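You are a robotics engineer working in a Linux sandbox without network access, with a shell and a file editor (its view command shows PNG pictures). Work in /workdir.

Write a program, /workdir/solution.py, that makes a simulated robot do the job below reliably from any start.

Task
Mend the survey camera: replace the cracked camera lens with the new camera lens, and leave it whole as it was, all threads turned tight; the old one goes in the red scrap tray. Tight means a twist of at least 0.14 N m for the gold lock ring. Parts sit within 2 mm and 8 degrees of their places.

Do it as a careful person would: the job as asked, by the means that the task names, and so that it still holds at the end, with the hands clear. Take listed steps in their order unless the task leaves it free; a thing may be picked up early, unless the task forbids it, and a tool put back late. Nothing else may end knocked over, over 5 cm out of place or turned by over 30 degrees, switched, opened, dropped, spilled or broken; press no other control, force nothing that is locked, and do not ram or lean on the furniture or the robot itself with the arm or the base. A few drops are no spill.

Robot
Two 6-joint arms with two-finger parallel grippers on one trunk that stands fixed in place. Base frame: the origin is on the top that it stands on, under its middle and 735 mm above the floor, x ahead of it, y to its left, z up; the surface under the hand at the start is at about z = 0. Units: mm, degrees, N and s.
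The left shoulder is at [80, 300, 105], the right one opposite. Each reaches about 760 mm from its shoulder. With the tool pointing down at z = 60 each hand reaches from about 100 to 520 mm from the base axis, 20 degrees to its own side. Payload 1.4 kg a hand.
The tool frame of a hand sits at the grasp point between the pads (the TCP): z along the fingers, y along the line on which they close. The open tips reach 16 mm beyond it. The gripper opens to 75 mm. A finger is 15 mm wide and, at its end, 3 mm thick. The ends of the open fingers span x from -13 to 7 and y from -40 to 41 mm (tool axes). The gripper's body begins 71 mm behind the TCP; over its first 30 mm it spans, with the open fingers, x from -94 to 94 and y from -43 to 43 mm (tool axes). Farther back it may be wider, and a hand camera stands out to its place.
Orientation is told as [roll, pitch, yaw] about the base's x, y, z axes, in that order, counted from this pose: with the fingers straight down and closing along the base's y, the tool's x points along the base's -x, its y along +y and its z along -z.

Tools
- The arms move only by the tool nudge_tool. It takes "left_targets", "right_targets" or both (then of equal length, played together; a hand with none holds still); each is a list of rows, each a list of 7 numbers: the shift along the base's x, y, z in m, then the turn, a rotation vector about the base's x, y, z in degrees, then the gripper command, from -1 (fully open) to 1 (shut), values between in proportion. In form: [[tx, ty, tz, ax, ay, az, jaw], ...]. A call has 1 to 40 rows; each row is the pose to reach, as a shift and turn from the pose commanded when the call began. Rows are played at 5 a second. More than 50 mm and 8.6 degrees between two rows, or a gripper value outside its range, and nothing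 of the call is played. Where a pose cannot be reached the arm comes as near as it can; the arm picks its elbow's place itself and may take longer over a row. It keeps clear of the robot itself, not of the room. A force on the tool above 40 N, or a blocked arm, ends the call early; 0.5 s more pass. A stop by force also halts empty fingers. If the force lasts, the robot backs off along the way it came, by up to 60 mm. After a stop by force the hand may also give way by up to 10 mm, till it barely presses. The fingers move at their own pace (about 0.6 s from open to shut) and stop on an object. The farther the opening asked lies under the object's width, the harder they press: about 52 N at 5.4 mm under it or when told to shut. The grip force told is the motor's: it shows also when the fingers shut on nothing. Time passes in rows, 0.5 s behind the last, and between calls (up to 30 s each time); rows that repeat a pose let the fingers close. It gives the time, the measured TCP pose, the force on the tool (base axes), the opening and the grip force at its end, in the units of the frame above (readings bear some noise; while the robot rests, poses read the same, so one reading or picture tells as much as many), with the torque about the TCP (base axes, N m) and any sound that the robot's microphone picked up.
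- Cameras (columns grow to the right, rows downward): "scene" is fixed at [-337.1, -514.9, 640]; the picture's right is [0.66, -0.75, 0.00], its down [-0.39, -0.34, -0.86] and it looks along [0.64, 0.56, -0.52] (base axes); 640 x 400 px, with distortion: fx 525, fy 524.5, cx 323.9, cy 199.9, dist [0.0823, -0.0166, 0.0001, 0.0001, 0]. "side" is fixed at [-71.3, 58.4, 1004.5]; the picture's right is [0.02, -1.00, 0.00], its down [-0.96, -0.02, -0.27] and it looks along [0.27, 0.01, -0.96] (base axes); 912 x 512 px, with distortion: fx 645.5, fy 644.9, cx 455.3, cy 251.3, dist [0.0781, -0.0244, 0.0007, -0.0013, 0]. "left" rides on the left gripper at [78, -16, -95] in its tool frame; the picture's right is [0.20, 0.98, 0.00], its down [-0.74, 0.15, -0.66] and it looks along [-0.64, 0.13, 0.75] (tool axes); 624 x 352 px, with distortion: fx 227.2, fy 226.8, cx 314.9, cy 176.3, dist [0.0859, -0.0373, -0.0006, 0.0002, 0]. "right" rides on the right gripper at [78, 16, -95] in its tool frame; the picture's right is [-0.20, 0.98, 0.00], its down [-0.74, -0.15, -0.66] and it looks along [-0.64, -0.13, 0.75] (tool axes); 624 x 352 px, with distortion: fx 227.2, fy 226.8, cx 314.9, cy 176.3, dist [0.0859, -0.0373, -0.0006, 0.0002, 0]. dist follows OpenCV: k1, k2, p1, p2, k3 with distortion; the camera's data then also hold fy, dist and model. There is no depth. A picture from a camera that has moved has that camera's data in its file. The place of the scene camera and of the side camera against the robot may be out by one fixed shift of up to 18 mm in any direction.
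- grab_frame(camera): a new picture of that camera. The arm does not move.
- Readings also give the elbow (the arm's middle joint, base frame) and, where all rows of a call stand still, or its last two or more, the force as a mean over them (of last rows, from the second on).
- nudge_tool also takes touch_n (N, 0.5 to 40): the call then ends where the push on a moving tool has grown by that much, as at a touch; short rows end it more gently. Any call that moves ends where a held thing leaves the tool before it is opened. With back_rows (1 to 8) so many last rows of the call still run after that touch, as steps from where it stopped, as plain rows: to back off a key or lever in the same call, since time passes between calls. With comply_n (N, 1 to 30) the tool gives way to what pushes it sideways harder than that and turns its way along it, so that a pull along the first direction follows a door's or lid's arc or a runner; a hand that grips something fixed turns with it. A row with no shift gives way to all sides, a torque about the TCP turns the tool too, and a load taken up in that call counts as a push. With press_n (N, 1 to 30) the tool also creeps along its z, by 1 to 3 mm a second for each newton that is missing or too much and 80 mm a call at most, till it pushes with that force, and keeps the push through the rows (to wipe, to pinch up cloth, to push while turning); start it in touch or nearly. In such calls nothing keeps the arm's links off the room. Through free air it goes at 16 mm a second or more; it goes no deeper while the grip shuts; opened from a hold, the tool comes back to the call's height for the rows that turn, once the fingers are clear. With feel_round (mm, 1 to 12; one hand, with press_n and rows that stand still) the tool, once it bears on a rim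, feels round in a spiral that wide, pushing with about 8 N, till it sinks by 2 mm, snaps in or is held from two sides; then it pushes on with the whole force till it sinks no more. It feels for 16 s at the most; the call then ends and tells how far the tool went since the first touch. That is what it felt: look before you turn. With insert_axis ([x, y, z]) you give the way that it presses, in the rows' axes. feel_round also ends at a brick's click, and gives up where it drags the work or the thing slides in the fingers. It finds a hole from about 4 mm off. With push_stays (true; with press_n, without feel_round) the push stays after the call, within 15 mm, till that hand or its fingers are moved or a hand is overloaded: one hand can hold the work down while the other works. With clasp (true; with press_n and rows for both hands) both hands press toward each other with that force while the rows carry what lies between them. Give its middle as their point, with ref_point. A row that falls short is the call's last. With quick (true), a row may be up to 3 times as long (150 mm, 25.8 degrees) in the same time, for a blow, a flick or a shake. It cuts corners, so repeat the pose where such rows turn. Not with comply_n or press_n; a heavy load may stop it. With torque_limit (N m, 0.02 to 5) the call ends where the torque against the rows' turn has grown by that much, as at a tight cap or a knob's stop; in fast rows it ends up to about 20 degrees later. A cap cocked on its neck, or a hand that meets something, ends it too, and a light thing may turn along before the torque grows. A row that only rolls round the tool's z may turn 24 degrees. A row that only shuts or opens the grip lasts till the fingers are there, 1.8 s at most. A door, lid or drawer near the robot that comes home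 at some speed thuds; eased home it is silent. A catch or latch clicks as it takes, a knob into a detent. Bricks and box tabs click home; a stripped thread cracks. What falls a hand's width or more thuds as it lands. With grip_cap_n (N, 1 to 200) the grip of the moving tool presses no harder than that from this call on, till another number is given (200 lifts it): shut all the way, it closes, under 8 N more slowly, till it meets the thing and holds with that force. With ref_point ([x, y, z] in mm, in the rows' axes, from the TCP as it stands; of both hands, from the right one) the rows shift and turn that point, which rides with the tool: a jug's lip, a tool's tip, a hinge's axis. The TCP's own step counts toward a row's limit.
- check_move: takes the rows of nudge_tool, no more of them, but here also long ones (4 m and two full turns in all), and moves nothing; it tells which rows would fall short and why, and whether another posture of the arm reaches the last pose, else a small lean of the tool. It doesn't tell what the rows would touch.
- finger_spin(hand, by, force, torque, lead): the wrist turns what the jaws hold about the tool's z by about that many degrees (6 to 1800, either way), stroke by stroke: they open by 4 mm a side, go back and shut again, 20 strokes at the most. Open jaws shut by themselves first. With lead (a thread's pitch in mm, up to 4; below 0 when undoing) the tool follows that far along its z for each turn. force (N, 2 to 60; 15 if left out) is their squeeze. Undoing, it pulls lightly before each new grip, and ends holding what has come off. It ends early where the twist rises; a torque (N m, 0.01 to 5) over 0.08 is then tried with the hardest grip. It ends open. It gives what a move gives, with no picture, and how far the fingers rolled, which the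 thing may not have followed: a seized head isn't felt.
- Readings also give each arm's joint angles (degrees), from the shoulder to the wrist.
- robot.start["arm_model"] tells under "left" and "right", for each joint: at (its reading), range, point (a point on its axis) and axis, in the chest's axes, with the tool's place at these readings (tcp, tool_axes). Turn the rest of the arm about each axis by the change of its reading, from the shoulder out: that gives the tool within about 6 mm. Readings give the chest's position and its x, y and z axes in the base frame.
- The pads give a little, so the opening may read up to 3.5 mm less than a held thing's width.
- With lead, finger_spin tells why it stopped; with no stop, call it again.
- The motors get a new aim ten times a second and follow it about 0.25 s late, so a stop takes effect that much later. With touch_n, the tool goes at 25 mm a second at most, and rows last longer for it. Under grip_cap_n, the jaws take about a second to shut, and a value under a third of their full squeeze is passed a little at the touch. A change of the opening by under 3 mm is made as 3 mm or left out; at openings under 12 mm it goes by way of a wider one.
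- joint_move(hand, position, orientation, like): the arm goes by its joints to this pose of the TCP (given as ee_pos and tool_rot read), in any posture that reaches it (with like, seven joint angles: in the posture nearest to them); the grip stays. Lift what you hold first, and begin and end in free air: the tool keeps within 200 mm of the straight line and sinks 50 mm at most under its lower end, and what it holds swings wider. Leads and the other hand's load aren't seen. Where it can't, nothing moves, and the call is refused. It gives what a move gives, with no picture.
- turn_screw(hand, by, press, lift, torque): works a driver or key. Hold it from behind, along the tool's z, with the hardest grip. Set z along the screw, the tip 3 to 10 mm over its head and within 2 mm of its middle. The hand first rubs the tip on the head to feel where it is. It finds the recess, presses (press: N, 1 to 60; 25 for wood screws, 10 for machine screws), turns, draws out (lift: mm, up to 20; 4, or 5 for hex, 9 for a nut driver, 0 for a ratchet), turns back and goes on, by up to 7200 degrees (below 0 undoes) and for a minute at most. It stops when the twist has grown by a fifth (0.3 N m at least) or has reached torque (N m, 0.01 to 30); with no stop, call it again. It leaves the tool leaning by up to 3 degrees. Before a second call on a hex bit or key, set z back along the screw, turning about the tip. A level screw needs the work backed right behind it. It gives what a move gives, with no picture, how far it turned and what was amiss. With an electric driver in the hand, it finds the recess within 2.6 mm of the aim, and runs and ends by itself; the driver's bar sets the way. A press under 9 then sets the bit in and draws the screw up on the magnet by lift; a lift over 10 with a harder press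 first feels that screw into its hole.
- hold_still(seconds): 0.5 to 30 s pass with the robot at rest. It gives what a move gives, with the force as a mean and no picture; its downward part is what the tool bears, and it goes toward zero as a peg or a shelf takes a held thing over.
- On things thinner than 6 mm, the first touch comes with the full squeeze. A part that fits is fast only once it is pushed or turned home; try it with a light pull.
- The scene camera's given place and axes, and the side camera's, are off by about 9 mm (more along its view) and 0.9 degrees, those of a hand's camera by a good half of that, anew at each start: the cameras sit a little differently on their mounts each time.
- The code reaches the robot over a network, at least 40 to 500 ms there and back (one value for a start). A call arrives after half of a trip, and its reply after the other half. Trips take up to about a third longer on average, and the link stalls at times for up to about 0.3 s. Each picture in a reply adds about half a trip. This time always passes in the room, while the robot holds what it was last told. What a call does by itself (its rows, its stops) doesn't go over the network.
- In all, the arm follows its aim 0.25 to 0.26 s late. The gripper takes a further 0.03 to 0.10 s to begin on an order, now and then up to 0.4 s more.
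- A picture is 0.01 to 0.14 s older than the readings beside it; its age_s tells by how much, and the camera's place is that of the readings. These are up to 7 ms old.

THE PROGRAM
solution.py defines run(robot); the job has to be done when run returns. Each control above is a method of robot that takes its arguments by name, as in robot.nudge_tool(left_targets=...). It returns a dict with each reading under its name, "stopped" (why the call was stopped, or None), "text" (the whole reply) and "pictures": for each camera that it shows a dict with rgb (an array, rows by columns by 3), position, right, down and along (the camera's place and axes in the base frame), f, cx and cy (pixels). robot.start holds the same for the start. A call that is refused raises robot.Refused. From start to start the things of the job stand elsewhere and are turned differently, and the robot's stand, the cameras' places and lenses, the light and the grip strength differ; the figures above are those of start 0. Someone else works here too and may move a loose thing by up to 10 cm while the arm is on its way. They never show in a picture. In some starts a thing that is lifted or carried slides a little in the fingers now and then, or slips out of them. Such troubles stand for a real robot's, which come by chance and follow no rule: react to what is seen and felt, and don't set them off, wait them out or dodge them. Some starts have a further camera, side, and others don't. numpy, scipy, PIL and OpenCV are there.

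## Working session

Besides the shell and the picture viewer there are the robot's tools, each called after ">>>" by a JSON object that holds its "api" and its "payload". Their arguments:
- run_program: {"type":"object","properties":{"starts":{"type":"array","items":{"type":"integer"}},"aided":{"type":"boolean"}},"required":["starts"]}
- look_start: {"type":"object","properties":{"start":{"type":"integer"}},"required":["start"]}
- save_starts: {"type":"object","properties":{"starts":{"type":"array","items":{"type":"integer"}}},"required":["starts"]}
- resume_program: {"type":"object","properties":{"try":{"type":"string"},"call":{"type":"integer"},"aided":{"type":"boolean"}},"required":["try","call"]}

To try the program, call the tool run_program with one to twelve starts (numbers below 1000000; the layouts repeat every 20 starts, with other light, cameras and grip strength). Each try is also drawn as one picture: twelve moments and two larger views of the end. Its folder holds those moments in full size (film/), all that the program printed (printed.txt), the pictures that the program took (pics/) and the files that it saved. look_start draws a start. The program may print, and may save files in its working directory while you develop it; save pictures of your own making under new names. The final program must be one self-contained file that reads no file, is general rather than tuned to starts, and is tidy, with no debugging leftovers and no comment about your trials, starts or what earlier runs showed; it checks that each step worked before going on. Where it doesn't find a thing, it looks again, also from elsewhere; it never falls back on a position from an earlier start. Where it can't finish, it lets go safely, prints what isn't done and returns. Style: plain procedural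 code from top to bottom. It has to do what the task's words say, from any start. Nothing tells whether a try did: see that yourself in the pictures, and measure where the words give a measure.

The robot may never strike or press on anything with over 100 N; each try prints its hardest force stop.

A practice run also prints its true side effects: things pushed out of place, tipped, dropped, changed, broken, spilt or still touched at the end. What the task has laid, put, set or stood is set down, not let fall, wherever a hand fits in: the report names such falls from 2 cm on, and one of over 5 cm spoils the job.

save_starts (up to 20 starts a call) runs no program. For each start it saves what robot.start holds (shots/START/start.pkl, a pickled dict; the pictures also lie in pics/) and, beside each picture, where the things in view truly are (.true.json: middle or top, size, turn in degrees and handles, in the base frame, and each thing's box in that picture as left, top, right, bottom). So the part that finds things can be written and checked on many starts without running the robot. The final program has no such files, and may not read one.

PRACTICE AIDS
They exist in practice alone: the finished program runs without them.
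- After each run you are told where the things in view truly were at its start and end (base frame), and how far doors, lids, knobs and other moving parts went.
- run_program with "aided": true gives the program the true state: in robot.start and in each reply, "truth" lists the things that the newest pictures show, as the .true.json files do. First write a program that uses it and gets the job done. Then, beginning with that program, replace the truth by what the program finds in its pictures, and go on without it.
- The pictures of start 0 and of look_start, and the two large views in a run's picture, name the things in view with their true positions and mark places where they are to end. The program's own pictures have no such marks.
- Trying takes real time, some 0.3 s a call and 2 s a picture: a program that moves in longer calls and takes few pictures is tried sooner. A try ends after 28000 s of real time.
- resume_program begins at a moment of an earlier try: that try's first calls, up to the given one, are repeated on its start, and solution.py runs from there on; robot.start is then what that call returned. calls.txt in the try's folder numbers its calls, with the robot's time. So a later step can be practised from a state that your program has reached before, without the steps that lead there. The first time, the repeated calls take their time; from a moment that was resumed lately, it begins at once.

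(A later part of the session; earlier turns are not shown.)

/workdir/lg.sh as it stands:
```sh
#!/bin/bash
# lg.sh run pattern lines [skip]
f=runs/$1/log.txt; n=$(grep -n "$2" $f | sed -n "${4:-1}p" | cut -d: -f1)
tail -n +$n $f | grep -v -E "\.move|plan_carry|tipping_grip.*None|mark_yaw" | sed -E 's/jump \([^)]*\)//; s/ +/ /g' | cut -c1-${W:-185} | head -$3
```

>>> {"api": "run_program", "payload": {"starts": [72,73,74,75,76,77,78,79,80,81,82,83], "aided": true}}

```text
start 72: the program ran to its end; ended at 601 s after 370 calls; force stops 0; side effects: none; picture: runs/035_start72/film.png
truly, at the start (base frame, mm): new camera lens middle [248.0, 207.0, 20.0], turned -59.0 degrees; gold lock ring middle [330.0, 150.0, 79.0], turned -90.0 degrees; cracked camera lens middle [330.0, 150.0, 83.0], turned -90.0 degrees; optic scrap top [300.0, -85.0, 4.0], turned -94.0 degrees; leaflet middle [584.0, 254.0, 133.0], turned -79.0 degrees; black cell carrier middle [570.0, -370.0, 49.0], turned -100.0 degrees; red scrap tray middle [300.0, -85.0, 15.0], turned -94.0 degrees; red motor arm middle [670.0, -170.0, 25.0], turned 170.0 degrees
truly, at the end (base frame, mm): new camera lens middle [330.0, 150.0, 83.0], turned -89.0 degrees; gold lock ring middle [330.0, 150.0, 79.0], turned 134.0 degrees; cracked camera lens middle [292.0, -60.0, 24.0], turned -120.0 degrees; optic scrap top [300.0, -85.0, 4.0], turned -94.0 degrees; black cell carrier middle [570.0, -370.0, 49.0], turned -100.0 degrees; red scrap tray middle [300.0, -85.0, 15.0], turned -94.0 degrees; leaflet middle [584.0, 254.0, 133.0], turned -79.0 degrees
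Done: the new lens is locked in, and the cracked one lies in the tray.
cpu 14 thread 15 setbacks []

start 73: the program ran to its end; ended at 678 s after 404 calls; force stops 0; side effects: none; picture: runs/035_start73/film.png
truly, at the start (base frame, mm): new camera lens middle [298.0, 215.0, 20.0], turned 166.0 degrees; gold lock ring middle [380.0, 0.0, 79.0], turned -90.0 degrees; cracked camera lens middle [380.0, 0.0, 83.0], turned -90.0 degrees; optic scrap top [350.0, -235.0, 4.0], turned -94.0 degrees; red scrap tray middle [350.0, -235.0, 15.0], turned -94.0 degrees; red motor arm middle [720.0, -320.0, 25.0], turned 170.0 degrees; black cell carrier middle [620.0, -520.0, 49.0], turned -100.0 degrees; leaflet middle [613.0, 12.0, 133.0], turned -80.0 degrees
truly, at the end (base frame, mm): new camera lens middle [380.0, 0.0, 83.0], turned -89.0 degrees; gold lock ring middle [380.0, 0.0, 79.0], turned 30.0 degrees; cracked camera lens middle [357.0, -214.0, 24.0], turned -109.0 degrees; optic scrap top [350.0, -235.0, 4.0], turned -94.0 degrees; red scrap tray middle [350.0, -235.0, 15.0], turned -94.0 degrees; black cell carrier middle [620.0, -520.0, 49.0], turned -100.0 degrees
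Done: the new lens is locked in, and the cracked one lies in the tray.
cpu 17 thread 15 setbacks ['stopped in row 16 (right hand): the h']

start 74: the program ran to its end; ended at 682 s after 380 calls; force stops 0; side effects: none; picture: runs/035_start74/film.png
truly, at the start (base frame, mm): new camera lens middle [214.0, -100.0, 20.0], turned 2.0 degrees; gold lock ring middle [330.0, -50.0, 79.0], turned -90.0 degrees; cracked camera lens middle [330.0, -50.0, 83.0], turned -90.0 degrees; optic scrap top [300.0, -285.0, 4.0], turned -94.0 degrees; red scrap tray middle [300.0, -285.0, 15.0], turned -94.0 degrees; leaflet middle [594.0, -81.0, 133.0], turned -97.0 degrees; red motor arm middle [670.0, -370.0, 25.0], turned 170.0 degrees; black cell carrier middle [570.0, -570.0, 49.0], turned -100.0 degrees
truly, at the end (base frame, mm): new camera lens middle [330.0, -50.0, 83.0], turned -90.0 degrees; gold lock ring middle [330.0, -50.0, 79.0], turned 141.0 degrees; cracked camera lens middle [308.0, -262.0, 24.0], turned -121.0 degrees; optic scrap top [300.0, -285.0, 4.0], turned -94.0 degrees; red scrap tray middle [300.0, -285.0, 15.0], turned -94.0 degrees; black cell carrier middle [570.0, -570.0, 49.0], turned -100.0 degrees; red motor arm middle [670.0, -370.0, 25.0], turned 170.0 degrees
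Done: the new lens is locked in, and the cracked one lies in the tray.
cpu 17 thread 17 setbacks []

start 75: the program ran to its end; ended at 679 s after 400 calls; force stops 0; side effects: none; picture: runs/035_start75/film.png
truly, at the start (base frame, mm): new camera lens middle [106.0, 19.0, 20.0], turned 42.0 degrees; gold lock ring middle [230.0, 0.0, 79.0], turned -90.0 degrees; cracked camera lens middle [230.0, 0.0, 83.0], turned -90.0 degrees; optic scrap top [200.0, -235.0, 4.0], turned -94.0 degrees; red scrap tray middle [200.0, -235.0, 15.0], turned -94.0 degrees; red motor arm middle [570.0, -320.0, 25.0], turned 170.0 degrees; black cell carrier middle [470.0, -520.0, 49.0], turned -100.0 degrees; leaflet middle [472.0, -34.0, 133.0], turned -96.0 degrees
truly, at the end (base frame, mm): new camera lens middle [230.0, 0.0, 83.0], turned -90.0 degrees; gold lock ring middle [230.0, 0.0, 79.0], turned 130.0 degrees; cracked camera lens middle [210.0, -214.0, 24.0], turned -160.0 degrees; optic scrap top [200.0, -235.0, 4.0], turned -94.0 degrees; red scrap tray middle [200.0, -235.0, 15.0], turned -94.0 degrees; black cell carrier middle [470.0, -520.0, 49.0], turned -100.0 degrees; red motor arm middle [570.0, -320.0, 25.0], turned 170.0 degrees
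Done: the new lens is locked in, and the cracked one lies in the tray.
cpu 30 thread 18 setbacks ["the new lens is not where it was') sh"]

start 76: the program ran to its end; ended at 686 s after 413 calls; force stops 0; side effects: none; picture: runs/035_start76/film.png
truly, at the start (base frame, mm): new camera lens middle [544.0, 215.0, 20.0], turned 117.0 degrees; gold lock ring middle [380.0, 100.0, 79.0], turned -90.0 degrees; cracked camera lens middle [380.0, 100.0, 83.0], turned -90.0 degrees; optic scrap top [350.0, -135.0, 4.0], turned -94.0 degrees; red scrap tray middle [350.0, -135.0, 15.0], turned -94.0 degrees; black cell carrier middle [620.0, -420.0, 49.0], turned -100.0 degrees; leaflet middle [699.0, 168.0, 133.0], turned -94.0 degrees; red motor arm middle [720.0, -220.0, 25.0], turned 170.0 degrees
truly, at the end (base frame, mm): new camera lens middle [380.0, 100.0, 83.0], turned -88.0 degrees; gold lock ring middle [380.0, 100.0, 79.0], turned 116.0 degrees; cracked camera lens middle [341.0, -110.0, 24.0], turned -120.0 degrees; optic scrap top [350.0, -135.0, 4.0], turned -94.0 degrees; red scrap tray middle [350.0, -135.0, 15.0], turned -94.0 degrees; black cell carrier middle [620.0, -420.0, 49.0], turned -100.0 degrees
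Done: the new lens is locked in, and the cracked one lies in the tray.
cpu 19 thread -8 setbacks []

start 77: the program ran to its end; ended at 670 s after 387 calls; force stops 0; side effects: none; picture: runs/035_start77/film.png
truly, at the start (base frame, mm): new camera lens middle [183.0, 118.0, 20.0], turned 108.0 degrees; gold lock ring middle [230.0, 0.0, 79.0], turned -90.0 degrees; cracked camera lens middle [230.0, 0.0, 83.0], turned -90.0 degrees; optic scrap top [200.0, -235.0, 4.0], turned -94.0 degrees; red motor arm middle [570.0, -320.0, 25.0], turned 170.0 degrees; red scrap tray middle [200.0, -235.0, 15.0], turned -94.0 degrees; black cell carrier middle [470.0, -520.0, 49.0], turned -100.0 degrees; leaflet middle [513.0, -27.0, 133.0], turned -87.0 degrees
truly, at the end (base frame, mm): new camera lens middle [230.0, 0.0, 83.0], turned -91.0 degrees; gold lock ring middle [230.0, 0.0, 79.0], turned 133.0 degrees; cracked camera lens middle [210.0, -213.0, 24.0], turned -179.0 degrees; optic scrap top [200.0, -235.0, 4.0], turned -94.0 degrees; red scrap tray middle [200.0, -235.0, 15.0], turned -94.0 degrees; black cell carrier middle [470.0, -520.0, 49.0], turned -100.0 degrees; red motor arm middle [570.0, -320.0, 25.0], turned 170.0 degrees
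Done: the new lens is locked in, and the cracked one lies in the tray.
cpu 34 thread 15 setbacks ["the new lens is not where it was') sh"]

start 78: the program ran to its end; ended at 662 s after 362 calls; force stops 0; side effects: none; picture: runs/035_start78/film.png
truly, at the start (base frame, mm): new camera lens middle [315.0, 183.0, 20.0], turned -171.0 degrees; gold lock ring middle [280.0, 0.0, 79.0], turned -90.0 degrees; cracked camera lens middle [280.0, 0.0, 83.0], turned -90.0 degrees; optic scrap top [250.0, -235.0, 4.0], turned -94.0 degrees; red scrap tray middle [250.0, -235.0, 15.0], turned -94.0 degrees; red motor arm middle [620.0, -320.0, 25.0], turned 170.0 degrees; black cell carrier middle [520.0, -520.0, 49.0], turned -100.0 degrees; leaflet middle [587.0, -36.0, 133.0], turned -83.0 degrees
truly, at the end (base frame, mm): new camera lens middle [280.0, 0.0, 83.0], turned -91.0 degrees; gold lock ring middle [280.0, 0.0, 79.0], turned 77.0 degrees; cracked camera lens middle [249.0, -215.0, 24.0], turned -109.0 degrees; optic scrap top [250.0, -235.0, 4.0], turned -94.0 degrees; red scrap tray middle [250.0, -235.0, 15.0], turned -94.0 degrees; black cell carrier middle [520.0, -520.0, 49.0], turned -100.0 degrees; red motor arm middle [620.0, -320.0, 25.0], turned 170.0 degrees
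Done: the new lens is locked in, and the cracked one lies in the tray.
cpu 14 thread -39 setbacks []

start 79: the program ran to its end; ended at 803 s after 398 calls; force stops 0; side effects: none; picture: runs/035_start79/film.png
truly, at the start (base frame, mm): new camera lens middle [380.0, -128.0, 20.0], turned 156.0 degrees; gold lock ring middle [280.0, -50.0, 79.0], turned -90.0 degrees; cracked camera lens middle [280.0, -50.0, 83.0], turned -90.0 degrees; optic scrap top [250.0, -285.0, 4.0], turned -94.0 degrees; red scrap tray middle [250.0, -285.0, 15.0], turned -94.0 degrees; red motor arm middle [620.0, -370.0, 25.0], turned 170.0 degrees; leaflet middle [564.0, -83.0, 133.0], turned -103.0 degrees; black cell carrier middle [520.0, -570.0, 49.0], turned -100.0 degrees
truly, at the end (base frame, mm): new camera lens middle [280.0, -50.0, 83.0], turned -89.0 degrees; gold lock ring middle [280.0, -50.0, 79.0], turned 112.0 degrees; cracked camera lens middle [252.0, -264.0, 24.0], turned -129.0 degrees; optic scrap top [250.0, -285.0, 4.0], turned -94.0 degrees; red scrap tray middle [250.0, -285.0, 15.0], turned -94.0 degrees; black cell carrier middle [520.0, -570.0, 49.0], turned -100.0 degrees; red motor arm middle [620.0, -370.0, 25.0], turned 170.0 degrees
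Done: the new lens is locked in, and the cracked one lies in the tray.
cpu 15 thread -2 setbacks []

start 80: the program ran to its end; ended at 642 s after 368 calls; force stops 0; side effects: none; picture: runs/035_start80/film.png
truly, at the start (base frame, mm): new camera lens middle [150.0, 25.0, 20.0], turned 8.0 degrees; gold lock ring middle [230.0, 100.0, 79.0], turned -90.0 degrees; cracked camera lens middle [230.0, 100.0, 83.0], turned -90.0 degrees; optic scrap top [200.0, -135.0, 4.0], turned -94.0 degrees; black cell carrier middle [470.0, -420.0, 49.0], turned -100.0 degrees; leaflet middle [512.0, 142.0, 133.0], turned -90.0 degrees; red motor arm middle [570.0, -220.0, 25.0], turned 170.0 degrees; red scrap tray middle [200.0, -135.0, 15.0], turned -94.0 degrees
truly, at the end (base frame, mm): new camera lens middle [230.0, 100.0, 83.0], turned -92.0 degrees; gold lock ring middle [230.0, 100.0, 79.0], turned 130.0 degrees; cracked camera lens middle [212.0, -113.0, 24.0], turned 149.0 degrees; optic scrap top [200.0, -135.0, 4.0], turned -94.0 degrees; black cell carrier middle [470.0, -420.0, 49.0], turned -100.0 degrees; red scrap tray middle [200.0, -135.0, 15.0], turned -94.0 degrees; leaflet middle [512.0, 142.0, 133.0], turned -90.0 degrees; red motor arm middle [570.0, -220.0, 25.0], turned 170.0 degrees
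Done: the new lens is locked in, and the cracked one lies in the tray.
cpu 14 thread 8 setbacks []

start 81: the program ran to its end; ended at 684 s after 391 calls; force stops 0; side effects: none; picture: runs/035_start81/film.png
truly, at the start (base frame, mm): new camera lens middle [236.0, 198.0, 20.0], turned -1.0 degrees; gold lock ring middle [280.0, 50.0, 79.0], turned -90.0 degrees; cracked camera lens middle [280.0, 50.0, 83.0], turned -90.0 degrees; optic scrap top [250.0, -185.0, 4.0], turned -94.0 degrees; leaflet middle [490.0, 147.0, 133.0], turned -87.0 degrees; red scrap tray middle [250.0, -185.0, 15.0], turned -94.0 degrees; red motor arm middle [620.0, -270.0, 25.0], turned 170.0 degrees; black cell carrier middle [520.0, -470.0, 49.0], turned -100.0 degrees
truly, at the end (base frame, mm): new camera lens middle [280.0, 50.0, 83.0], turned -91.0 degrees; gold lock ring middle [280.0, 50.0, 79.0], turned 137.0 degrees; cracked camera lens middle [260.0, -165.0, 24.0], turned -109.0 degrees; optic scrap top [250.0, -185.0, 4.0], turned -94.0 degrees; red scrap tray middle [250.0, -185.0, 15.0], turned -94.0 degrees; black cell carrier middle [520.0, -470.0, 49.0], turned -100.0 degrees; leaflet middle [490.0, 147.0, 133.0], turned -87.0 degrees; red motor arm middle [620.0, -270.0, 25.0], turned 170.0 degrees
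Done: the new lens is locked in, and the cracked one lies in the tray.
cpu 24 thread 12 setbacks ["the ring is not where it was') share "]

start 82: the program ran to its end; ended at 799 s after 478 calls; force stops 0; side effects: none; picture: runs/035_start82/film.png
truly, at the start (base frame, mm): new camera lens middle [360.0, 117.0, 20.0], turned -19.0 degrees; gold lock ring middle [380.0, 0.0, 79.0], turned -90.0 degrees; cracked camera lens middle [380.0, 0.0, 83.0], turned -90.0 degrees; optic scrap top [350.0, -235.0, 4.0], turned -94.0 degrees; red scrap tray middle [350.0, -235.0, 15.0], turned -94.0 degrees; red motor arm middle [720.0, -320.0, 25.0], turned 170.0 degrees; black cell carrier middle [620.0, -520.0, 49.0], turned -100.0 degrees; leaflet middle [614.0, 3.0, 133.0], turned -96.0 degrees
truly, at the end (base frame, mm): new camera lens middle [380.0, 0.0, 83.0], turned -91.0 degrees; gold lock ring middle [380.0, 0.0, 79.0], turned 139.0 degrees; cracked camera lens middle [350.0, -213.0, 24.0], turned -109.0 degrees; optic scrap top [350.0, -235.0, 4.0], turned -94.0 degrees; red scrap tray middle [350.0, -235.0, 15.0], turned -94.0 degrees; black cell carrier middle [620.0, -520.0, 49.0], turned -100.0 degrees
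Done: the new lens is locked in, and the cracked one lies in the tray.
cpu 20 thread 5 setbacks ['the ring does not go down to its plac', 'the ring does not go down to its plac', 'the ring does not go down to its plac']

start 83: the program ran to its end; ended at 724 s after 375 calls; force stops 0; side effects: none; picture: runs/035_start83/film.png
truly, at the start (base frame, mm): new camera lens middle [111.0, 144.0, 20.0], turned -161.0 degrees; gold lock ring middle [280.0, 100.0, 79.0], turned -90.0 degrees; cracked camera lens middle [280.0, 100.0, 83.0], turned -90.0 degrees; optic scrap top [250.0, -135.0, 4.0], turned -94.0 degrees; black cell carrier middle [520.0, -420.0, 49.0], turned -100.0 degrees; red motor arm middle [620.0, -220.0, 25.0], turned 170.0 degrees; red scrap tray middle [250.0, -135.0, 15.0], turned -94.0 degrees; leaflet middle [580.0, 92.0, 133.0], turned -86.0 degrees
truly, at the end (base frame, mm): new camera lens middle [280.0, 100.0, 83.0], turned -90.0 degrees; gold lock ring middle [280.0, 100.0, 79.0], turned 132.0 degrees; cracked camera lens middle [261.0, -112.0, 24.0], turned -109.0 degrees; optic scrap top [250.0, -135.0, 4.0], turned -94.0 degrees; black cell carrier middle [520.0, -420.0, 49.0], turned -100.0 degrees; red scrap tray middle [250.0, -135.0, 15.0], turned -94.0 degrees; red motor arm middle [620.0, -220.0, 25.0], turned 170.0 degrees
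Done: the new lens is locked in, and the cracked one lies in the tray.
cpu 14 thread 16 setbacks []
```

```bash
cd /workdir && cat final.sh && ./lg.sh 035_start82 "put <.*74.4" 40
```

```text
#!/bin/bash
cd /workdir; cat src/[0-9]*.py > solution.py; python3 -c "import ast;ast.parse(open('solution.py').read())"
 246 put <[380.2 -1.1 74.4] y-0.0 t0.0>
 249 look 43 left sure <[376.8 -2.4 145.2] y-49.6 t16.8> F [-4.8 4.1 -3.2] gap 48.8 gold[380, -5, 134] y138 t1 crack[350, -213, 24] y-109 t0 new[380, 0, 83] y-92 t0
 249 grip change [0. 0. 0. 0. 0. 0.] 0.18
 249 aim <[380.2 -1.1 74.4] y-0.0 t0.0> shot -> <[380.2 -1.1 74.4] y-0.0 t0.0>
 252 look 44 left sure <[379.7 -0.6 130.1] y-50.1 t16.2> F [-0.4 0.2 0.4] gap 48.8 gold[382, -3, 118] y137 t0 crack[350, -213, 24] y-109 t0 new[380, 0, 83] y-92 t0
 252 grip change [0. 0. 0. 0. 0. 0.] 0.12
 252 aim <[380.2 -1.1 74.4] y-0.0 t0.0> shot -> <[380.2 -1.1 74.4] y-0.0 t0.0>
 252 lower <[380.2 -1.1 74.4] y-0.0 t0.0> 27.05
 256 slide left <[379.8 -0.7 118.5] y-50.0 t16.4> 2.50 9 -> True
 261 slide left <[379.8 -0.7 98.5] y-50.0 t16.4> 5 9 -> False
 261 -> 9.77
 261 EXC put Setback('the ring does not go down to its place')
 261 recover
 266 slide left <[379.6 -0.3 125.2] y-50.0 t16.5> 7 20 -> True
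 267 put <[380.2 -1.1 74.4] y-0.0 t0.0>
 269 look 45 left sure <[380.9 -0.5 141. ] y-50.0 t16.5> F [-3.8 4.3 -3. ] gap 48.8 gold[383, -2, 130] y139 t16 crack[350, -213, 24] y-109 t0 new[380, 0, 83] y-92 t0
 269 grip change [0. 0. 0. 0. 0. 0.] 0.15
 269 aim <[380.2 -1.1 74.4] y-0.0 t0.0> shot -> <[380.2 -1.1 74.4] y-0.0 t0.0>
 272 look 46 left sure <[380.5 -0.4 128.5] y-50.0 t16.4> F [ 4.3 -3.6 1.5] gap 48.8 gold[383, -2, 118] y139 t16 crack[350, -213, 24] y-109 t0 new[380, 0, 83] y-92 t0
 272 grip change [0. 0. 0. 0. 0. 0.] 0.14
 272 aim <[380.2 -1.1 74.4] y-0.0 t0.0> shot -> <[380.2 -1.1 74.4] y-0.0 t0.0>
 272 lower <[380.2 -1.1 74.4] y-0.0 t0.0> 27.05
 278 slide left <[379.8 -0.7 118.5] y-50.0 t16.4> 2.50 9 -> True
 283 slide left <[379.8 -0.7 98.5] y-50.0 t16.4> 5 9 -> False
 283 -> 8.26
 283 EXC put Setback('the ring does not go down to its place')
 283 recover
 288 slide left <[379.5 0.2 123.7] y-49.9 t16.6> 7 20 -> True
 289 put <[380.2 -1.1 74.4] y-0.0 t0.0>
 291 look 47 left sure <[379.6 -0.1 145.3] y-50.0 t16.8> F [-3.8 3.4 -2.5] gap 48.6 gold[382, -2, 135] y140 t16 crack[350, -213, 24] y-109 t0 new[380, 0, 83] y-92 t0
 291 grip change [0. 0. 0. 0. 0. 0.] 0.13
 291 aim <[380.2 -1.1 74.4] y-0.0 t0.0> shot -> <[380.2 -1.1 74.4] y-0.0 t0.0>
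 294 look 48 left sure <[380.2 -0.9 129.8] y-50.0 t16.3> F [ 0.5 0.7 -0.2] gap 48.6 gold[382, -2, 119] y140 t16 crack[350, -213, 24] y-109 t0 new[380, 0, 83] y-92 t0
 294 grip change [0. 0. 0. 0. 0. 0.] 0.13
 294 aim <[380.2 -1.1 74.4] y-0.0 t0.0> shot -> <[380.2 -1.1 74.4] y-0.0 t0.0>
 294 lower <[380.2 -1.1 74.4] y-0.0 t0.0> 27.05
 298 slide left <[379.8 -0.7 118.5] y-50.0 t16.4> 2.50 9 -> True
 303 slide left <[379.8 -0.7 98.5] y-50.0 t16.4> 5 9 -> False
 303 -> 9.43
 303 EXC put Setback('the ring does not go down to its place')
```

```bash
cd /workdir && cat src/60_job.py
```

```text
# ---------------------------------------------------------------- carrying things

# Per sort of thing: the fingertips' height over its foot, where its axis crosses the tool's z, its width, the opening
# round it, the squeeze, and how far it has to rise straight to be clear of the mount.
GRIPS = {"ring": {"tips": 2.5, "depth": 10.5, "width": 2 * RING_RADIUS, "gap": 68.0, "squeeze": 35.0, "lift": 34.0},
         "lens": {"tips": 22.5, "depth": 7.5, "width": 2 * LENS_RADIUS, "gap": 50.0, "squeeze": 45.0, "lift": 22.0}}


def grip_of(name):
    """How a thing is gripped; a fallen one by its waist, and over the edge that it may lean on."""
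    kind = kind_of(name)
    if not fallen(name):
        return GRIPS[kind[0]]
    width = 2 * (RING_RADIUS if name == "ring" else FLANGE_RADIUS)
    tips = max(waist(*kind)[2] - 10, PLATE_TOP + 1 if leaning(*kind) else 2.5)
    return {**GRIPS[kind[0]], "tips": tips, "width": width, "gap": width + 19}


def hold_pose(name, place, yaw, lean):
    """The tool's pose when it holds a thing that stands at this place."""
    grip = grip_of(name)
    height = grip["tips"] + 16 - grip["depth"] + 6 * abs(np.sin(np.radians(lean)))
    return grip_pose(place + np.array([0, 0, height]), yaw, lean, grip["depth"])


def pose_costs(name, place, poses, heights, lift):
    """Per hand and tool pose: how awkward it is to hold a thing at a place and to lift it from there."""
    own = (norm(MAP[:, :2] - place[:2], axis=1) < 38).reshape(MAP_SHAPE)
    heights = np.where(own, place[2] - 12 if on_vise(frame(place)) else known_heights(name), heights).astype(np.float32)
    reach = [np.maximum(reach_costs(hand, poses), reach_costs(hand, raised(poses, lift))) for hand in HANDS]
    return crowding(poses, heights, grip_of(name)["gap"]) + np.array(reach)


def grip_costs(name, place, heights, lift):
    """The same per hand, lean and yaw."""
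    places = np.array([upright(place, yaw) for yaw in YAWS])
    poses = np.vstack([places @ hold_pose(name, np.zeros(3), 0, lean) for lean in LEANS])
    return pose_costs(name, place, poses, heights, lift).reshape(len(HANDS), len(LEANS), -1) + 0.3 * LEANS[:, None]


def leg_costs(start, end):
    """Per turn of the thing, hand, lean and yaw at the start: the cost of carrying it from one place to another."""
    return np.array([start + np.roll(end, -turn, axis=2) for turn in range(len(YAWS))])


def askew(name, pose, yaws):
    """How far a thing that has to be gripped square is turned against these yaws of the hand."""
    return wrap(2 * (yaw_of(pose) - yaws)) / 2 * pointing(*kind_of(name))


def plan_carry(name, places, yaws):
    """The easiest way to one of the places at one of the yaws, if need be by way of a spot on the mat.

    Gives the grip (hand, lean and yaw), the thing's next pose, and whether that is at one of the places.
    """
    held, heights, lift = state["held"], height_map(), grip_of(name)["lift"]
    pose = held["from"] if held else state["things"][name]
    square = np.where(np.abs(askew(name, pose, YAWS)) <= 5, 0, np.inf)
    start = grip_costs(name, pose[:3, 3], heights, lift) + square
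    if held:
        hand, lean, yaw = held["choice"]
        start[:] = np.inf
        start[HANDS.index(hand), LEANS == lean, YAWS == yaw] = 0
    misses = np.array([min(wrap(yaw_of(pose) + turn - np.array(yaws)), key=abs) for turn in YAWS])
    wanted = np.where(np.abs(misses) <= 5, 0, np.inf)
    ends = [grip_costs(name, place, heights, lift) for place in places]
    ways = norm((places - pose[:3, 3])[:, :2], axis=1)
    options = [leg_costs(start, end) + wanted[:, None, None, None] + 0.1 * detour
               for end, detour in zip(ends, ways - ways.min())]
    spots = free_spots(12) if np.min(options) > 110 else []
    for spot in spots:
        middle = grip_costs(name, spot, heights, lift)
        onward = np.min([leg_costs(middle, end).min(axis=(1, 2)) for end in ends], axis=0)
        later = np.array([np.min(onward + np.roll(wanted, -turn)[:, None] + np.roll(square, turn))
                          for turn in range(len(YAWS))])
        options.append(leg_costs(start, middle) + 30 + later[:, None, None, None])
    if not np.isfinite(np.min(options)):
        raise Failed(f"no hand can bring the {name} to its place")
    goal, turn, hand, lean, yaw = np.unravel_index(np.argmin(options), np.shape(options))
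    last = goal < len(places)
    target = upright([*places, *spots][goal], yaw_of(pose) + YAWS[turn] - last * misses[turn])
    return (HANDS[hand], LEANS[lean], YAWS[yaw]), target, last


def gripping(hand, name):
    return abs(reading(hand, "finger_gap") - grip_of(name)["width"]) < 4


def close_on(hand, name):
    set_gap(hand, 0.0, grip_cap_n=grip_of(name)["squeeze"])
    if not gripping(hand, name):
        set_gap(hand, 0.0)
    if not gripping(hand, name):
        raise Setback(f"the fingers missed the {name}")


def slide(hand, goal, step, force):
    """Go straight up or down to the goal in short steps, mending the way at each; False where something resists."""
    pushes, way = [reading(hand, "ft_force")[2]], np.sign(goal[2, 3] - tool_pose(hand)[2, 3])
    for _ in range(30):
        left = way * (goal[2, 3] - tool_pose(hand)[2, 3])
        if left < 1.0:
            return True
        move(hand, [raised(goal, -way * max(left - step, 0))])
        pushed_aside = way < 0 and beside(tool_pose(hand), goal) > 4.5
        if pushed_aside or way * (np.median(pushes) - reading(hand, "ft_force")[2]) > force:
            return False
        pushes.append(reading(hand, "ft_force")[2])
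    return False


def take(name, choice):
    """Go down over a thing, looking on the way, grip it and lift it clear."""
    hand, lean, yaw = choice
    grip, things = grip_of(name), state["things"]
    mounted, marks = on_vise(things[name]), []

    def measured(reach):
        shot = look(hand)
        pose = refit(name, shot, reach, 3 if mounted else 0)
        if kind_of(name) == ("lens", 0):
            marks.append(mark_yaw(shot, pose))
        return hold_pose(name, pose[:3, 3], yaw + askew(name, pose, yaw), lean)

    state[hand]["gap"] = grip["gap"]
    travel(hand, hold_pose(name, things[name][:3, 3], yaw, lean))
    goal = measured(4 if mounted else 12)
    if marks and abs(wrap(marks[0][0] - yaw_of(things[name]))) > 15:
        things[name] = upright(things[name][:3, 3], marks[0][0])
        raise Setback(f"the {name} is turned another way")
    move(hand, [raised(goal, grip["lift"] if mounted else 35)])
    if not mounted:
        goal = measured(5)
    settle(hand, raised(goal, grip["lift"]))
    if not fallen(name):
        move(hand, [goal], step=10)
    elif not slide(hand, goal, 4, 12):
        state["blocked"].append((hand, goal))
        raise Setback(f"the fingers do not get down round the {name}")
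    settle(hand, measured(3))
    pose = things[name]
    if marks:
        bearings, clearness = np.transpose(marks[-2:])
        pose = upright(pose[:3, 3], np.angle(np.sum(clearness ** 2 * np.exp(1j * np.radians(bearings))), deg=True))
    elif lean == TIP_LEAN:
        pose = upright(pose[:3, 3], yaw_of(tool_pose(hand)))
    in_hand = inv(tool_pose(hand)) @ pose
    in_hand[1, 3] = 0
    close_on(hand, name)
    del things[name]
    state["held"] = {"name": name, "hand": hand, "choice": choice, "from": pose, "grip": in_hand, "first grip": in_hand,
                     "tries": 0}
    look(hand)
    if not slide(hand, raised(tool_pose(hand), grip["lift"]), 6 if mounted else 12, 16):
        slide(hand, pose @ inv(in_hand), 3, 6)
        release()
        raise (Stuck if mounted and name == "ring" else Setback)(f"the {name} does not come free")
    check_grip(look(hand))


def check_grip(shot):
    """See that the thing is still in the fingers, and measure it anew if it has slid there."""
    held = state["held"]
    if not gripping(held["hand"], held["name"]):
        raise Setback(f"the {held['name']} slipped from the fingers")
    tool, outline = shot["pose"] @ inv(state[held["hand"]]["mount"]), looks_of(*kind_of(held["name"]))[3]
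    spin = upright((0, 0, 0), wrap(2 * (yaw_of(tool) - yaw_of(tool @ held["grip"]))) / 2)
    guess, pivot = tool @ held["grip"] @ spin, apply(inv(held["grip"] @ spin), (0, 0, 8))
    slid = best_shift(shot, guess, outline, np.arange(19)[:, None] * tool[:3, 2])
    fits = [fit(shot, pose, outline, (0.2, 0.3, 1, 0, 0.4, 0), pivot=pivot, reaches=(3, 2, 1.5))
            for pose in (guess, slid)]
    pose, share = fits[int(fits[1][1] > fits[0][1] + 0.1)]
    if share > 0.52:
        held["grip"] = inv(tool) @ pose @ inv(spin)


def release():
    held = state["held"]
    state["things"][held["name"]] = upright(held_pose()[:3, 3], yaw_of(held_pose()))
    state["held"] = None
    set_gap(held["hand"], grip_of(held["name"])["gap"], rise=2.0)


def draw_back(hand, height):
    move(hand, [raised(tool_pose(hand), height)], step=10)


def aim(target, shot):
    """Check the place where the held thing is to go; gives its pose, mended by what the picture shows."""
    things, held = state["things"], state["held"]
    if on_vise(target):
        if apart(held["grip"], held["first grip"])[0] > 8:
            held["tries"] = 3
            raise Setback(f"the {held['name']} has slid too far in the fingers")
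        if held["name"] == "ring":
            return target
        pose, share = fit(shot, things["vise"], collar_outline, (2, 2, 0, 0, 0, 0), carried_solids(), reaches=(3, 1.5))
        if share > 0.5:
            things["vise"] = pose
        return upright((*things["vise"][:2, 3], target[2, 3]), yaw_of(target))
    points = apply(target, lattice(span(24, 4), span(24, 4), [0]) * (1 if in_tray(target) else 1.5))
    shown = sample(covered(shot, carried_solids(), 6), project(shot, points), 1) == 0
    if in_tray(target):
        red = sample(channel(shot, "red"), project(shot, points)) > 15
        if np.sum(shown & ~red) > 0.15 * shown.sum() + 2:
            forget("tray")
            raise Setback("the tray is not where it was")
        pose, share = fit(shot, things["tray"], tray_outline, (3, 3, 0, 0, 0, 2), carried_solids())
        if share > 0.5:
            things["tray"] = pose
    elif np.sum(shown & ~bare(shot, points)) > 0.15 * shown.sum() + 2:
        state["mat"] &= (norm(MAP - target[:3, 3], axis=1) > 30).reshape(MAP_SHAPE)
        raise Setback("the spot is not free")
    return target


def lower(target, mouth):
    """Lower the held thing until it rests; gives how far above the target that is. It enters something at mouth."""
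    hand = state["held"]["hand"]
    goal = target @ inv(state["held"]["grip"])
    if slide(hand, raised(goal, max(mouth - 4, 3)), 2.5, 9) and slide(hand, raised(goal, 3), 5, 9):
        slide(hand, raised(goal, -6), 2.5, 5)
    return held_pose()[2, 3] - target[2, 3]


def twist_home(target):
    """Turn the lens to and fro while it rests on its key, until the key drops into the slot."""
    for turn in (4, -4, 8, -8, 13, -13):
        pose = target @ frame(turn=(0, 0, turn))
        hand = state["held"]["hand"]
        move(hand, [raised(pose, held_pose()[2, 3] - target[2, 3] + 1) @ inv(state["held"]["grip"])], turn_step=3)
        if lower(pose, 0) < 1.3:
            return True
    return False


def put(target):
    """Bring the held thing over its place, lower it until it rests there, and let go."""
    held = state["held"]
    name, hand, lift = held["name"], held["hand"], grip_of(held["name"])["lift"]
    mounted = on_vise(target)
    mouth = (COLLAR_TOP - LENS_SEAT if name != "ring" else LENS_SEAT + LENS_TOP - RING_LOOSE) if mounted else 0
    travel(hand, target @ inv(held["grip"]))
    shot = look(hand)
    check_grip(shot)
    target = aim(target, shot)
    if not mounted:
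        move(hand, [raised(target, 35) @ inv(held["grip"])])
        shot = look(hand)
        check_grip(shot)
        target = aim(target, shot)
    move(hand, [raised(target, mouth + 8) @ inv(held["grip"])], step=10)
    settle(hand, raised(target, mouth + 7) @ inv(held["grip"]))
    if mounted:
        shot = look(hand)
        check_grip(shot)
        target = aim(target, shot)
    height = lower(target, mouth)
    if mounted and name != "ring" and 1.3 < height < 6 and twist_home(target):
        height = 0
    allowed = (2.5 if name == "ring" else 1.3) if mounted else (8 if fallen(name) else 2.5) + 6 * held["tries"]
    if height > allowed:
        held["tries"] += 1
        raise Setback(f"the {name} does not go down to its place")
    release()
    state["things"][name] = target
    draw_back(hand, lift)
    if leaning(*kind_of(name)):
        forget(name)
    else:
        refit(name, look(hand), 4, 3 if mounted else 0)


def recover():
    """After a setback: get the hand up and clear, and note what it has lost."""
    held, hand = state["held"], state["busy"]
    if held and not gripping(hand, held["name"]):
        state["lost"][held["name"]], state["held"] = held_pose(), None
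    with suppress(Setback):
        if hand and not state["held"]:
            set_gap(hand, np.clip(max(state[hand]["gap"], reading(hand, "finger_gap") + 19), 50, FULL_GAP))
        if hand and tool_pose(hand)[2, 3] < TRAVEL_HEIGHT - 20:
            slide(hand, raised(tool_pose(hand), 20), 7, 20)


def checked_plan(name, places, yaws=YAWS):
    """A plan for carrying a thing whose two ends the robot says that it can reach."""
    held = state["held"]
    pose = held["from"] if held else state["things"][name]
    for _ in range(30):
        (hand, lean, yaw), target, last = plan = plan_carry(name, places, yaws)
        ends = [hold_pose(name, end[:3, 3], yaw + yaw_of(end) - yaw_of(pose), lean) for end in (target, pose)]
        if all(confirmed(hand, end) for end in ends[:1 if held else 2]):
            return plan
    raise Failed(f"no hand can bring the {name} to its place")


# ---------------------------------------------------------------- standing up what has fallen over
# The hand grips the thing leaning far one way and sets it down leaning far the other way.

TIP_LEAN = -35
# Per kind of fallen thing: its tilt after it is tipped once, and the angle by which the hand swings for that.
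TIPS = {("lens", 180): (103, 77), ("lens", 103): (0, 83), ("lens", 75): (0, 66),
        ("ring", 180): (90, 83), ("ring", 90): (0, 72)}


def tipped(name, pose, share=1.0):
    """A fallen thing's pose when it is tipped by a share of its angle and just touches the floor."""
    over = pose @ frame(turn=(0, -share * TIPS[kind_of(name)][1], 0))
    before, after = np.vstack(solids_of(name, pose)), np.vstack(solids_of(name, over))
    return shifted(over, (*(before.mean(axis=0) - after.mean(axis=0))[:2], pose[2, 3] - after[:, 2].min()))


def tipping_poses(name, place):
    """Per yaw, the tool's poses at the start and at the end of tipping."""
    grip = hold_pose(name, np.zeros(3), 0, TIP_LEAN)
    places = np.array([upright(place, yaw) for yaw in YAWS])
    return places @ grip, places @ tipped(name, np.eye(4)) @ grip


def tipping_costs(name, place, heights):
    """Per hand and yaw: how awkward tipping is at a place."""
    return sum(pose_costs(name, place, poses, heights, 30) for poses in tipping_poses(name, place))


def tipping_grip(name):
    """The grip with which a fallen thing can be tipped where it lies, or None."""
    if kind_of(name) not in TIPS or name == "old lens":
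        return None
    pose = state["things"][name]
    ahead = (np.abs(wrap(YAWS - yaw_of(pose))) <= 5) | (not pointing(*kind_of(name)))
    for _ in range(4):
        costs = np.where(ahead, tipping_costs(name, pose[:3, 3], height_map()), np.inf)
        hand, yaw = np.unravel_index(costs.argmin(), costs.shape)
        if costs.min() < 30 and all(confirmed(HANDS[hand], poses[yaw]) for poses in tipping_poses(name, pose[:3, 3])):
            return HANDS[hand], TIP_LEAN, YAWS[yaw]
    return None


def tipping_spot(name):
    """The free spot with most room for tipping, and the yaws at which a thing may lie there; looks round for one."""
    for attempt in range(8):
        heights, spots = height_map(), free_spots(16)
        costs = np.array([tipping_costs(name, spot, heights).min(axis=0) for spot in spots])
        easy = costs < 22
        ranks = np.argsort(np.minimum(costs.min(axis=1), 1000) - 10 * easy.sum(axis=1))
        if easy[ranks[0]].sum() > 2 - attempt // 3:
            return [spots[ranks[0]]], YAWS[easy[ranks[0]]]
        view(spots[ranks[attempt % len(spots)]])
    raise Failed(f"there is no room to stand the {name} up")


def put_tipped():
    """Swing the held thing over, set it down and let it settle."""
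    held = state["held"]
    name, hand, start = held["name"], held["hand"], held["from"]
    for share in (0.25, 0.5, 0.75, 1.0):
        move(hand, [raised(tipped(name, start, share), 25) @ inv(held["grip"])], turn_step=5)
        if share < 1:
            check_grip(look(hand))
    target = tipped(name, start)
    settle(hand, raised(target, 12) @ inv(held["grip"]))
    if lower(target, 0) > 6 + 6 * held["tries"]:
        held["tries"] += 1
        raise Setback(f"the {name} does not go down to the mat")
    release()
    state["things"][name], state["tilts"][name] = start, TIPS[kind_of(name)][0]
    draw_back(hand, 45)
    if not fallen(name):
        forget(name)


# ---------------------------------------------------------------- bringing things to their places

def next_leg(name, places, yaws):
    """The plan for a thing's next move: to where it can be gripped anew or stood up, or else to its place."""
    if leaning(*kind_of(name)) or state["held"] and state["held"]["tries"] >= 3:
        return *checked_plan(name, free_spots(6))[:2], False
    if fallen(name) and name != "old lens":
        return *checked_plan(name, *tipping_spot(name))[:2], False
    return checked_plan(name, places(), yaws)


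def bring(name, places, yaws=YAWS):
    """Carry a thing to one of the places that places() gives, and start over where a step does not work."""
    for _ in range(36):
        try:
            if not state["held"]:
                find(name)
                if name == "old lens" and in_tray(state["things"][name]):
                    return
                take(name, tipping_grip(name) or next_leg(name, places, yaws)[0])
            elif state["held"]["choice"][1] == TIP_LEAN:
                put_tipped()
            else:
                _, target, last = next_leg(name, places, yaws)
                put(target)
                if last:
                    return
        except Setback:
            recover()
    raise Failed(f"the {name} could not be brought to its place")


def persist(step, *arguments):
    """Do a step, and start it over where it does not work."""
    for _ in range(4):
        try:
            return step(*arguments)
        except Setback as setback:
            reason = str(setback)
            recover()
    raise Failed(reason)


def tray_places():
    find("tray")
    return list(apply(state["things"]["tray"], lattice((0, -22, 22), (0, -9, 9), [TRAY_FLOOR])))


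# ---------------------------------------------------------------- turning the ring

def plan_strokes():
    """The hand, its lean and the two yaws between which it turns the ring most easily."""
    place = state["things"]["ring"][:3, 3]
    for _ in range(6):
        costs = grip_costs("ring", place, height_map(), 8)
        options = np.array([np.max([np.roll(costs, -k, axis=2) for k in range(steps + 1)], axis=0) + 240 / steps
                            for steps in range(3, 13)])
        steps, hand, lean, first = np.unravel_index(options.argmin(), options.shape)
        ends = YAWS[first], YAWS[first] + 10 * (steps + 3)
        poses = [hold_pose("ring", place, yaw, LEANS[lean]) for yaw in ends]
        if np.isfinite(options.min()) and all(confirmed(HANDS[hand], pose) for pose in poses):
            return HANDS[hand], LEANS[lean], ends
    raise Failed("no hand can turn the ring")


def swing(hand, angle, rise=0.0, **options):
    """Turn the hand about the ring's axis; gives how far it turned, and whether it got to the end."""
    start, axis = tool_pose(hand), state["things"]["ring"][:3, 3]
    shares = np.linspace(0, 1, int(abs(angle) / 5.5) + 2)[1:]
    poses = [raised(turned(start, (0, 0, angle * share), axis), rise * min(3 * share, 1)) for share in shares]
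    whole = move(hand, poses, **options)
    return abs(wrap(yaw_of(tool_pose(hand)) - yaw_of(start))), whole


def twist_on(hand):
    """The torque against a clockwise turn."""
    return -reading(hand, "ft_torque") @ read_pose(hand)[:3, 2]


def go_round_ring(hand, lean, yaw):
    """Come down with open fingers round the ring."""
    things = state["things"]
    state[hand]["gap"] = GRIPS["ring"]["gap"]
    travel(hand, hold_pose("ring", things["ring"][:3, 3], yaw, lean))
    goal = hold_pose("ring", refit("ring", look(hand), 4, 3)[:3, 3], yaw, lean)
    move(hand, [raised(goal, 18), goal], step=10)
    look(hand)


def grip_ring(hand, lean, yaw, measure):
    swing(hand, wrap(yaw - yaw_of(tool_pose(hand))))
    if measure:
        refit("ring", look(hand), 3, 2)
    settle(hand, hold_pose("ring", state["things"]["ring"][:3, 3], yaw, lean))
    close_on(hand, "ring")


def note_turn(angle):
    """Count how far the ring is undone; it rises by a millimetre a turn until it is loose."""
    state["thread"] += angle
    state["things"]["ring"][2, 3] = np.clip(state["things"]["ring"][2, 3] + angle / 360, RING_SEAT, RING_LOOSE)


def unscrew(angle):
    """Turn the ring back until it is undone by this angle."""
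    if not seated("ring"):
        return
    hand, lean, (first, last) = plan_strokes()
    go_round_ring(hand, lean, (first + last) / 2)
    for stroke in range(int(np.ceil((angle - state["thread"]) / (last - first)))):
        grip_ring(hand, lean, first, stroke % 3 == 0)
        note_turn(swing(hand, last - first, (last - first) / 360)[0])
        set_gap(hand, GRIPS["ring"]["gap"])
        if stroke == 0:
            look(hand)
    swing(hand, (first - last) / 2)
    draw_back(hand, 18)


def screw_down():
    """Turn the ring until it is tight; False if it never gets tight, or does so before it is down."""
    hand, lean, (last, first) = plan_strokes()
    go_round_ring(hand, lean, (first + last) / 2)
    running, tight = [0.08], False
    for stroke in range(int((state["thread"] + THREAD_ANGLE) / (first - last)) + 1):
        grip_ring(hand, lean, first, stroke % 3 == 0)
        angle, whole = swing(hand, last - first, -2.5, torque_limit=0.17)
        if whole:
            running.append(twist_on(hand))
        while not (whole or tight) and wrap(yaw_of(tool_pose(hand)) - last) > -3 and angle < first - last + 60:
            angle += max(swing(hand, -1.5)[0], 0.5)
            tight = twist_on(hand) > np.median(running) + TIGHT
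        note_turn(-angle)
        set_gap(hand, GRIPS["ring"]["gap"], rise=2.0)
        if tight:
            break
        if stroke == 0:
            look(hand)
    swing(hand, wrap((first + last) / 2 - yaw_of(tool_pose(hand))))
    height = refit("ring", look(hand), 3, 3)[2, 3]
    draw_back(hand, 18)
    return tight and state["thread"] < 300 and height < RING_LOOSE - 0.8


# ---------------------------------------------------------------- the job

def take_ring_off():
    """Unscrew the ring and set it aside; where the thread still holds it, turn on."""
    for spare in (110, 470, 830):
        persist(unscrew, THREAD_ANGLE + spare)
        try:
            return bring("ring", lambda: free_spots(6))
        except Stuck:
            draw_back(state["busy"], 20)
    raise Failed("the ring does not come off")


def put_ring_on():
    """Set the ring on the mount and screw it down; gives whether it got tight."""
    if not seated("ring"):
        bring("ring", lambda: [mount_place(RING_LOOSE)])
        state["thread"] = THREAD_ANGLE
    return screw_down()


def look_round():
    persist(survey)
    persist(measure_vise)


def scrap_old_lens():
    bring("old lens", tray_places)


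def fit_new_lens():
    bring("new lens", lambda: [mount_place(LENS_SEAT)], [yaw_of(state["things"]["vise"]) + 180])


def lock_new_lens():
    """Screw the ring down tight; where that does not work, seat the lens anew and try once more."""
    if persist(put_ring_on):
        return
    state["thread"] = min(state["thread"], 0)
    take_ring_off()
    fit_new_lens()
    if not persist(put_ring_on):
        raise Failed("the ring does not get tight")


def set_down():
    """Get rid of the held thing gently: on a free spot, else where it came from, else right below the hand."""
    held = state["held"]
    if held["choice"][1] != TIP_LEAN:
        with suppress(Setback, Failed):
            put(checked_plan(held["name"], free_spots(6))[1])
    if state["held"]:
        with suppress(Setback):
            put(held["from"])
    if state["held"] and gripping(held["hand"], held["name"]):
        with suppress(Setback):
            slide(held["hand"], raised(tool_pose(held["hand"]), -held_pose()[2, 3] - 5), 6, 9)
        release()


def stand_clear():
    """Leave nothing in the hand, and bring it to the side."""
    with suppress(Setback, Failed, state["robot"].Refused):
        if state["held"]:
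            set_down()
        recover()
        if state["busy"]:
            park(state["busy"])


def run(robot):
    begin(robot)
    steps = [("finding the parts", look_round),
             ("taking the lock ring off", take_ring_off),
             ("putting the cracked lens in the tray", scrap_old_lens),
             ("fitting the new lens", fit_new_lens),
             ("screwing the lock ring tight", lock_new_lens)]
    try:
        while steps:
            steps[0][1]()
            steps.pop(0)
        print("Done: the new lens is locked in, and the cracked one lies in the tray.")
    except Exception as trouble:
        print(f"Stopped: {trouble}. Not done: {'; '.join(words for words, _ in steps)}.")
    stand_clear()
```

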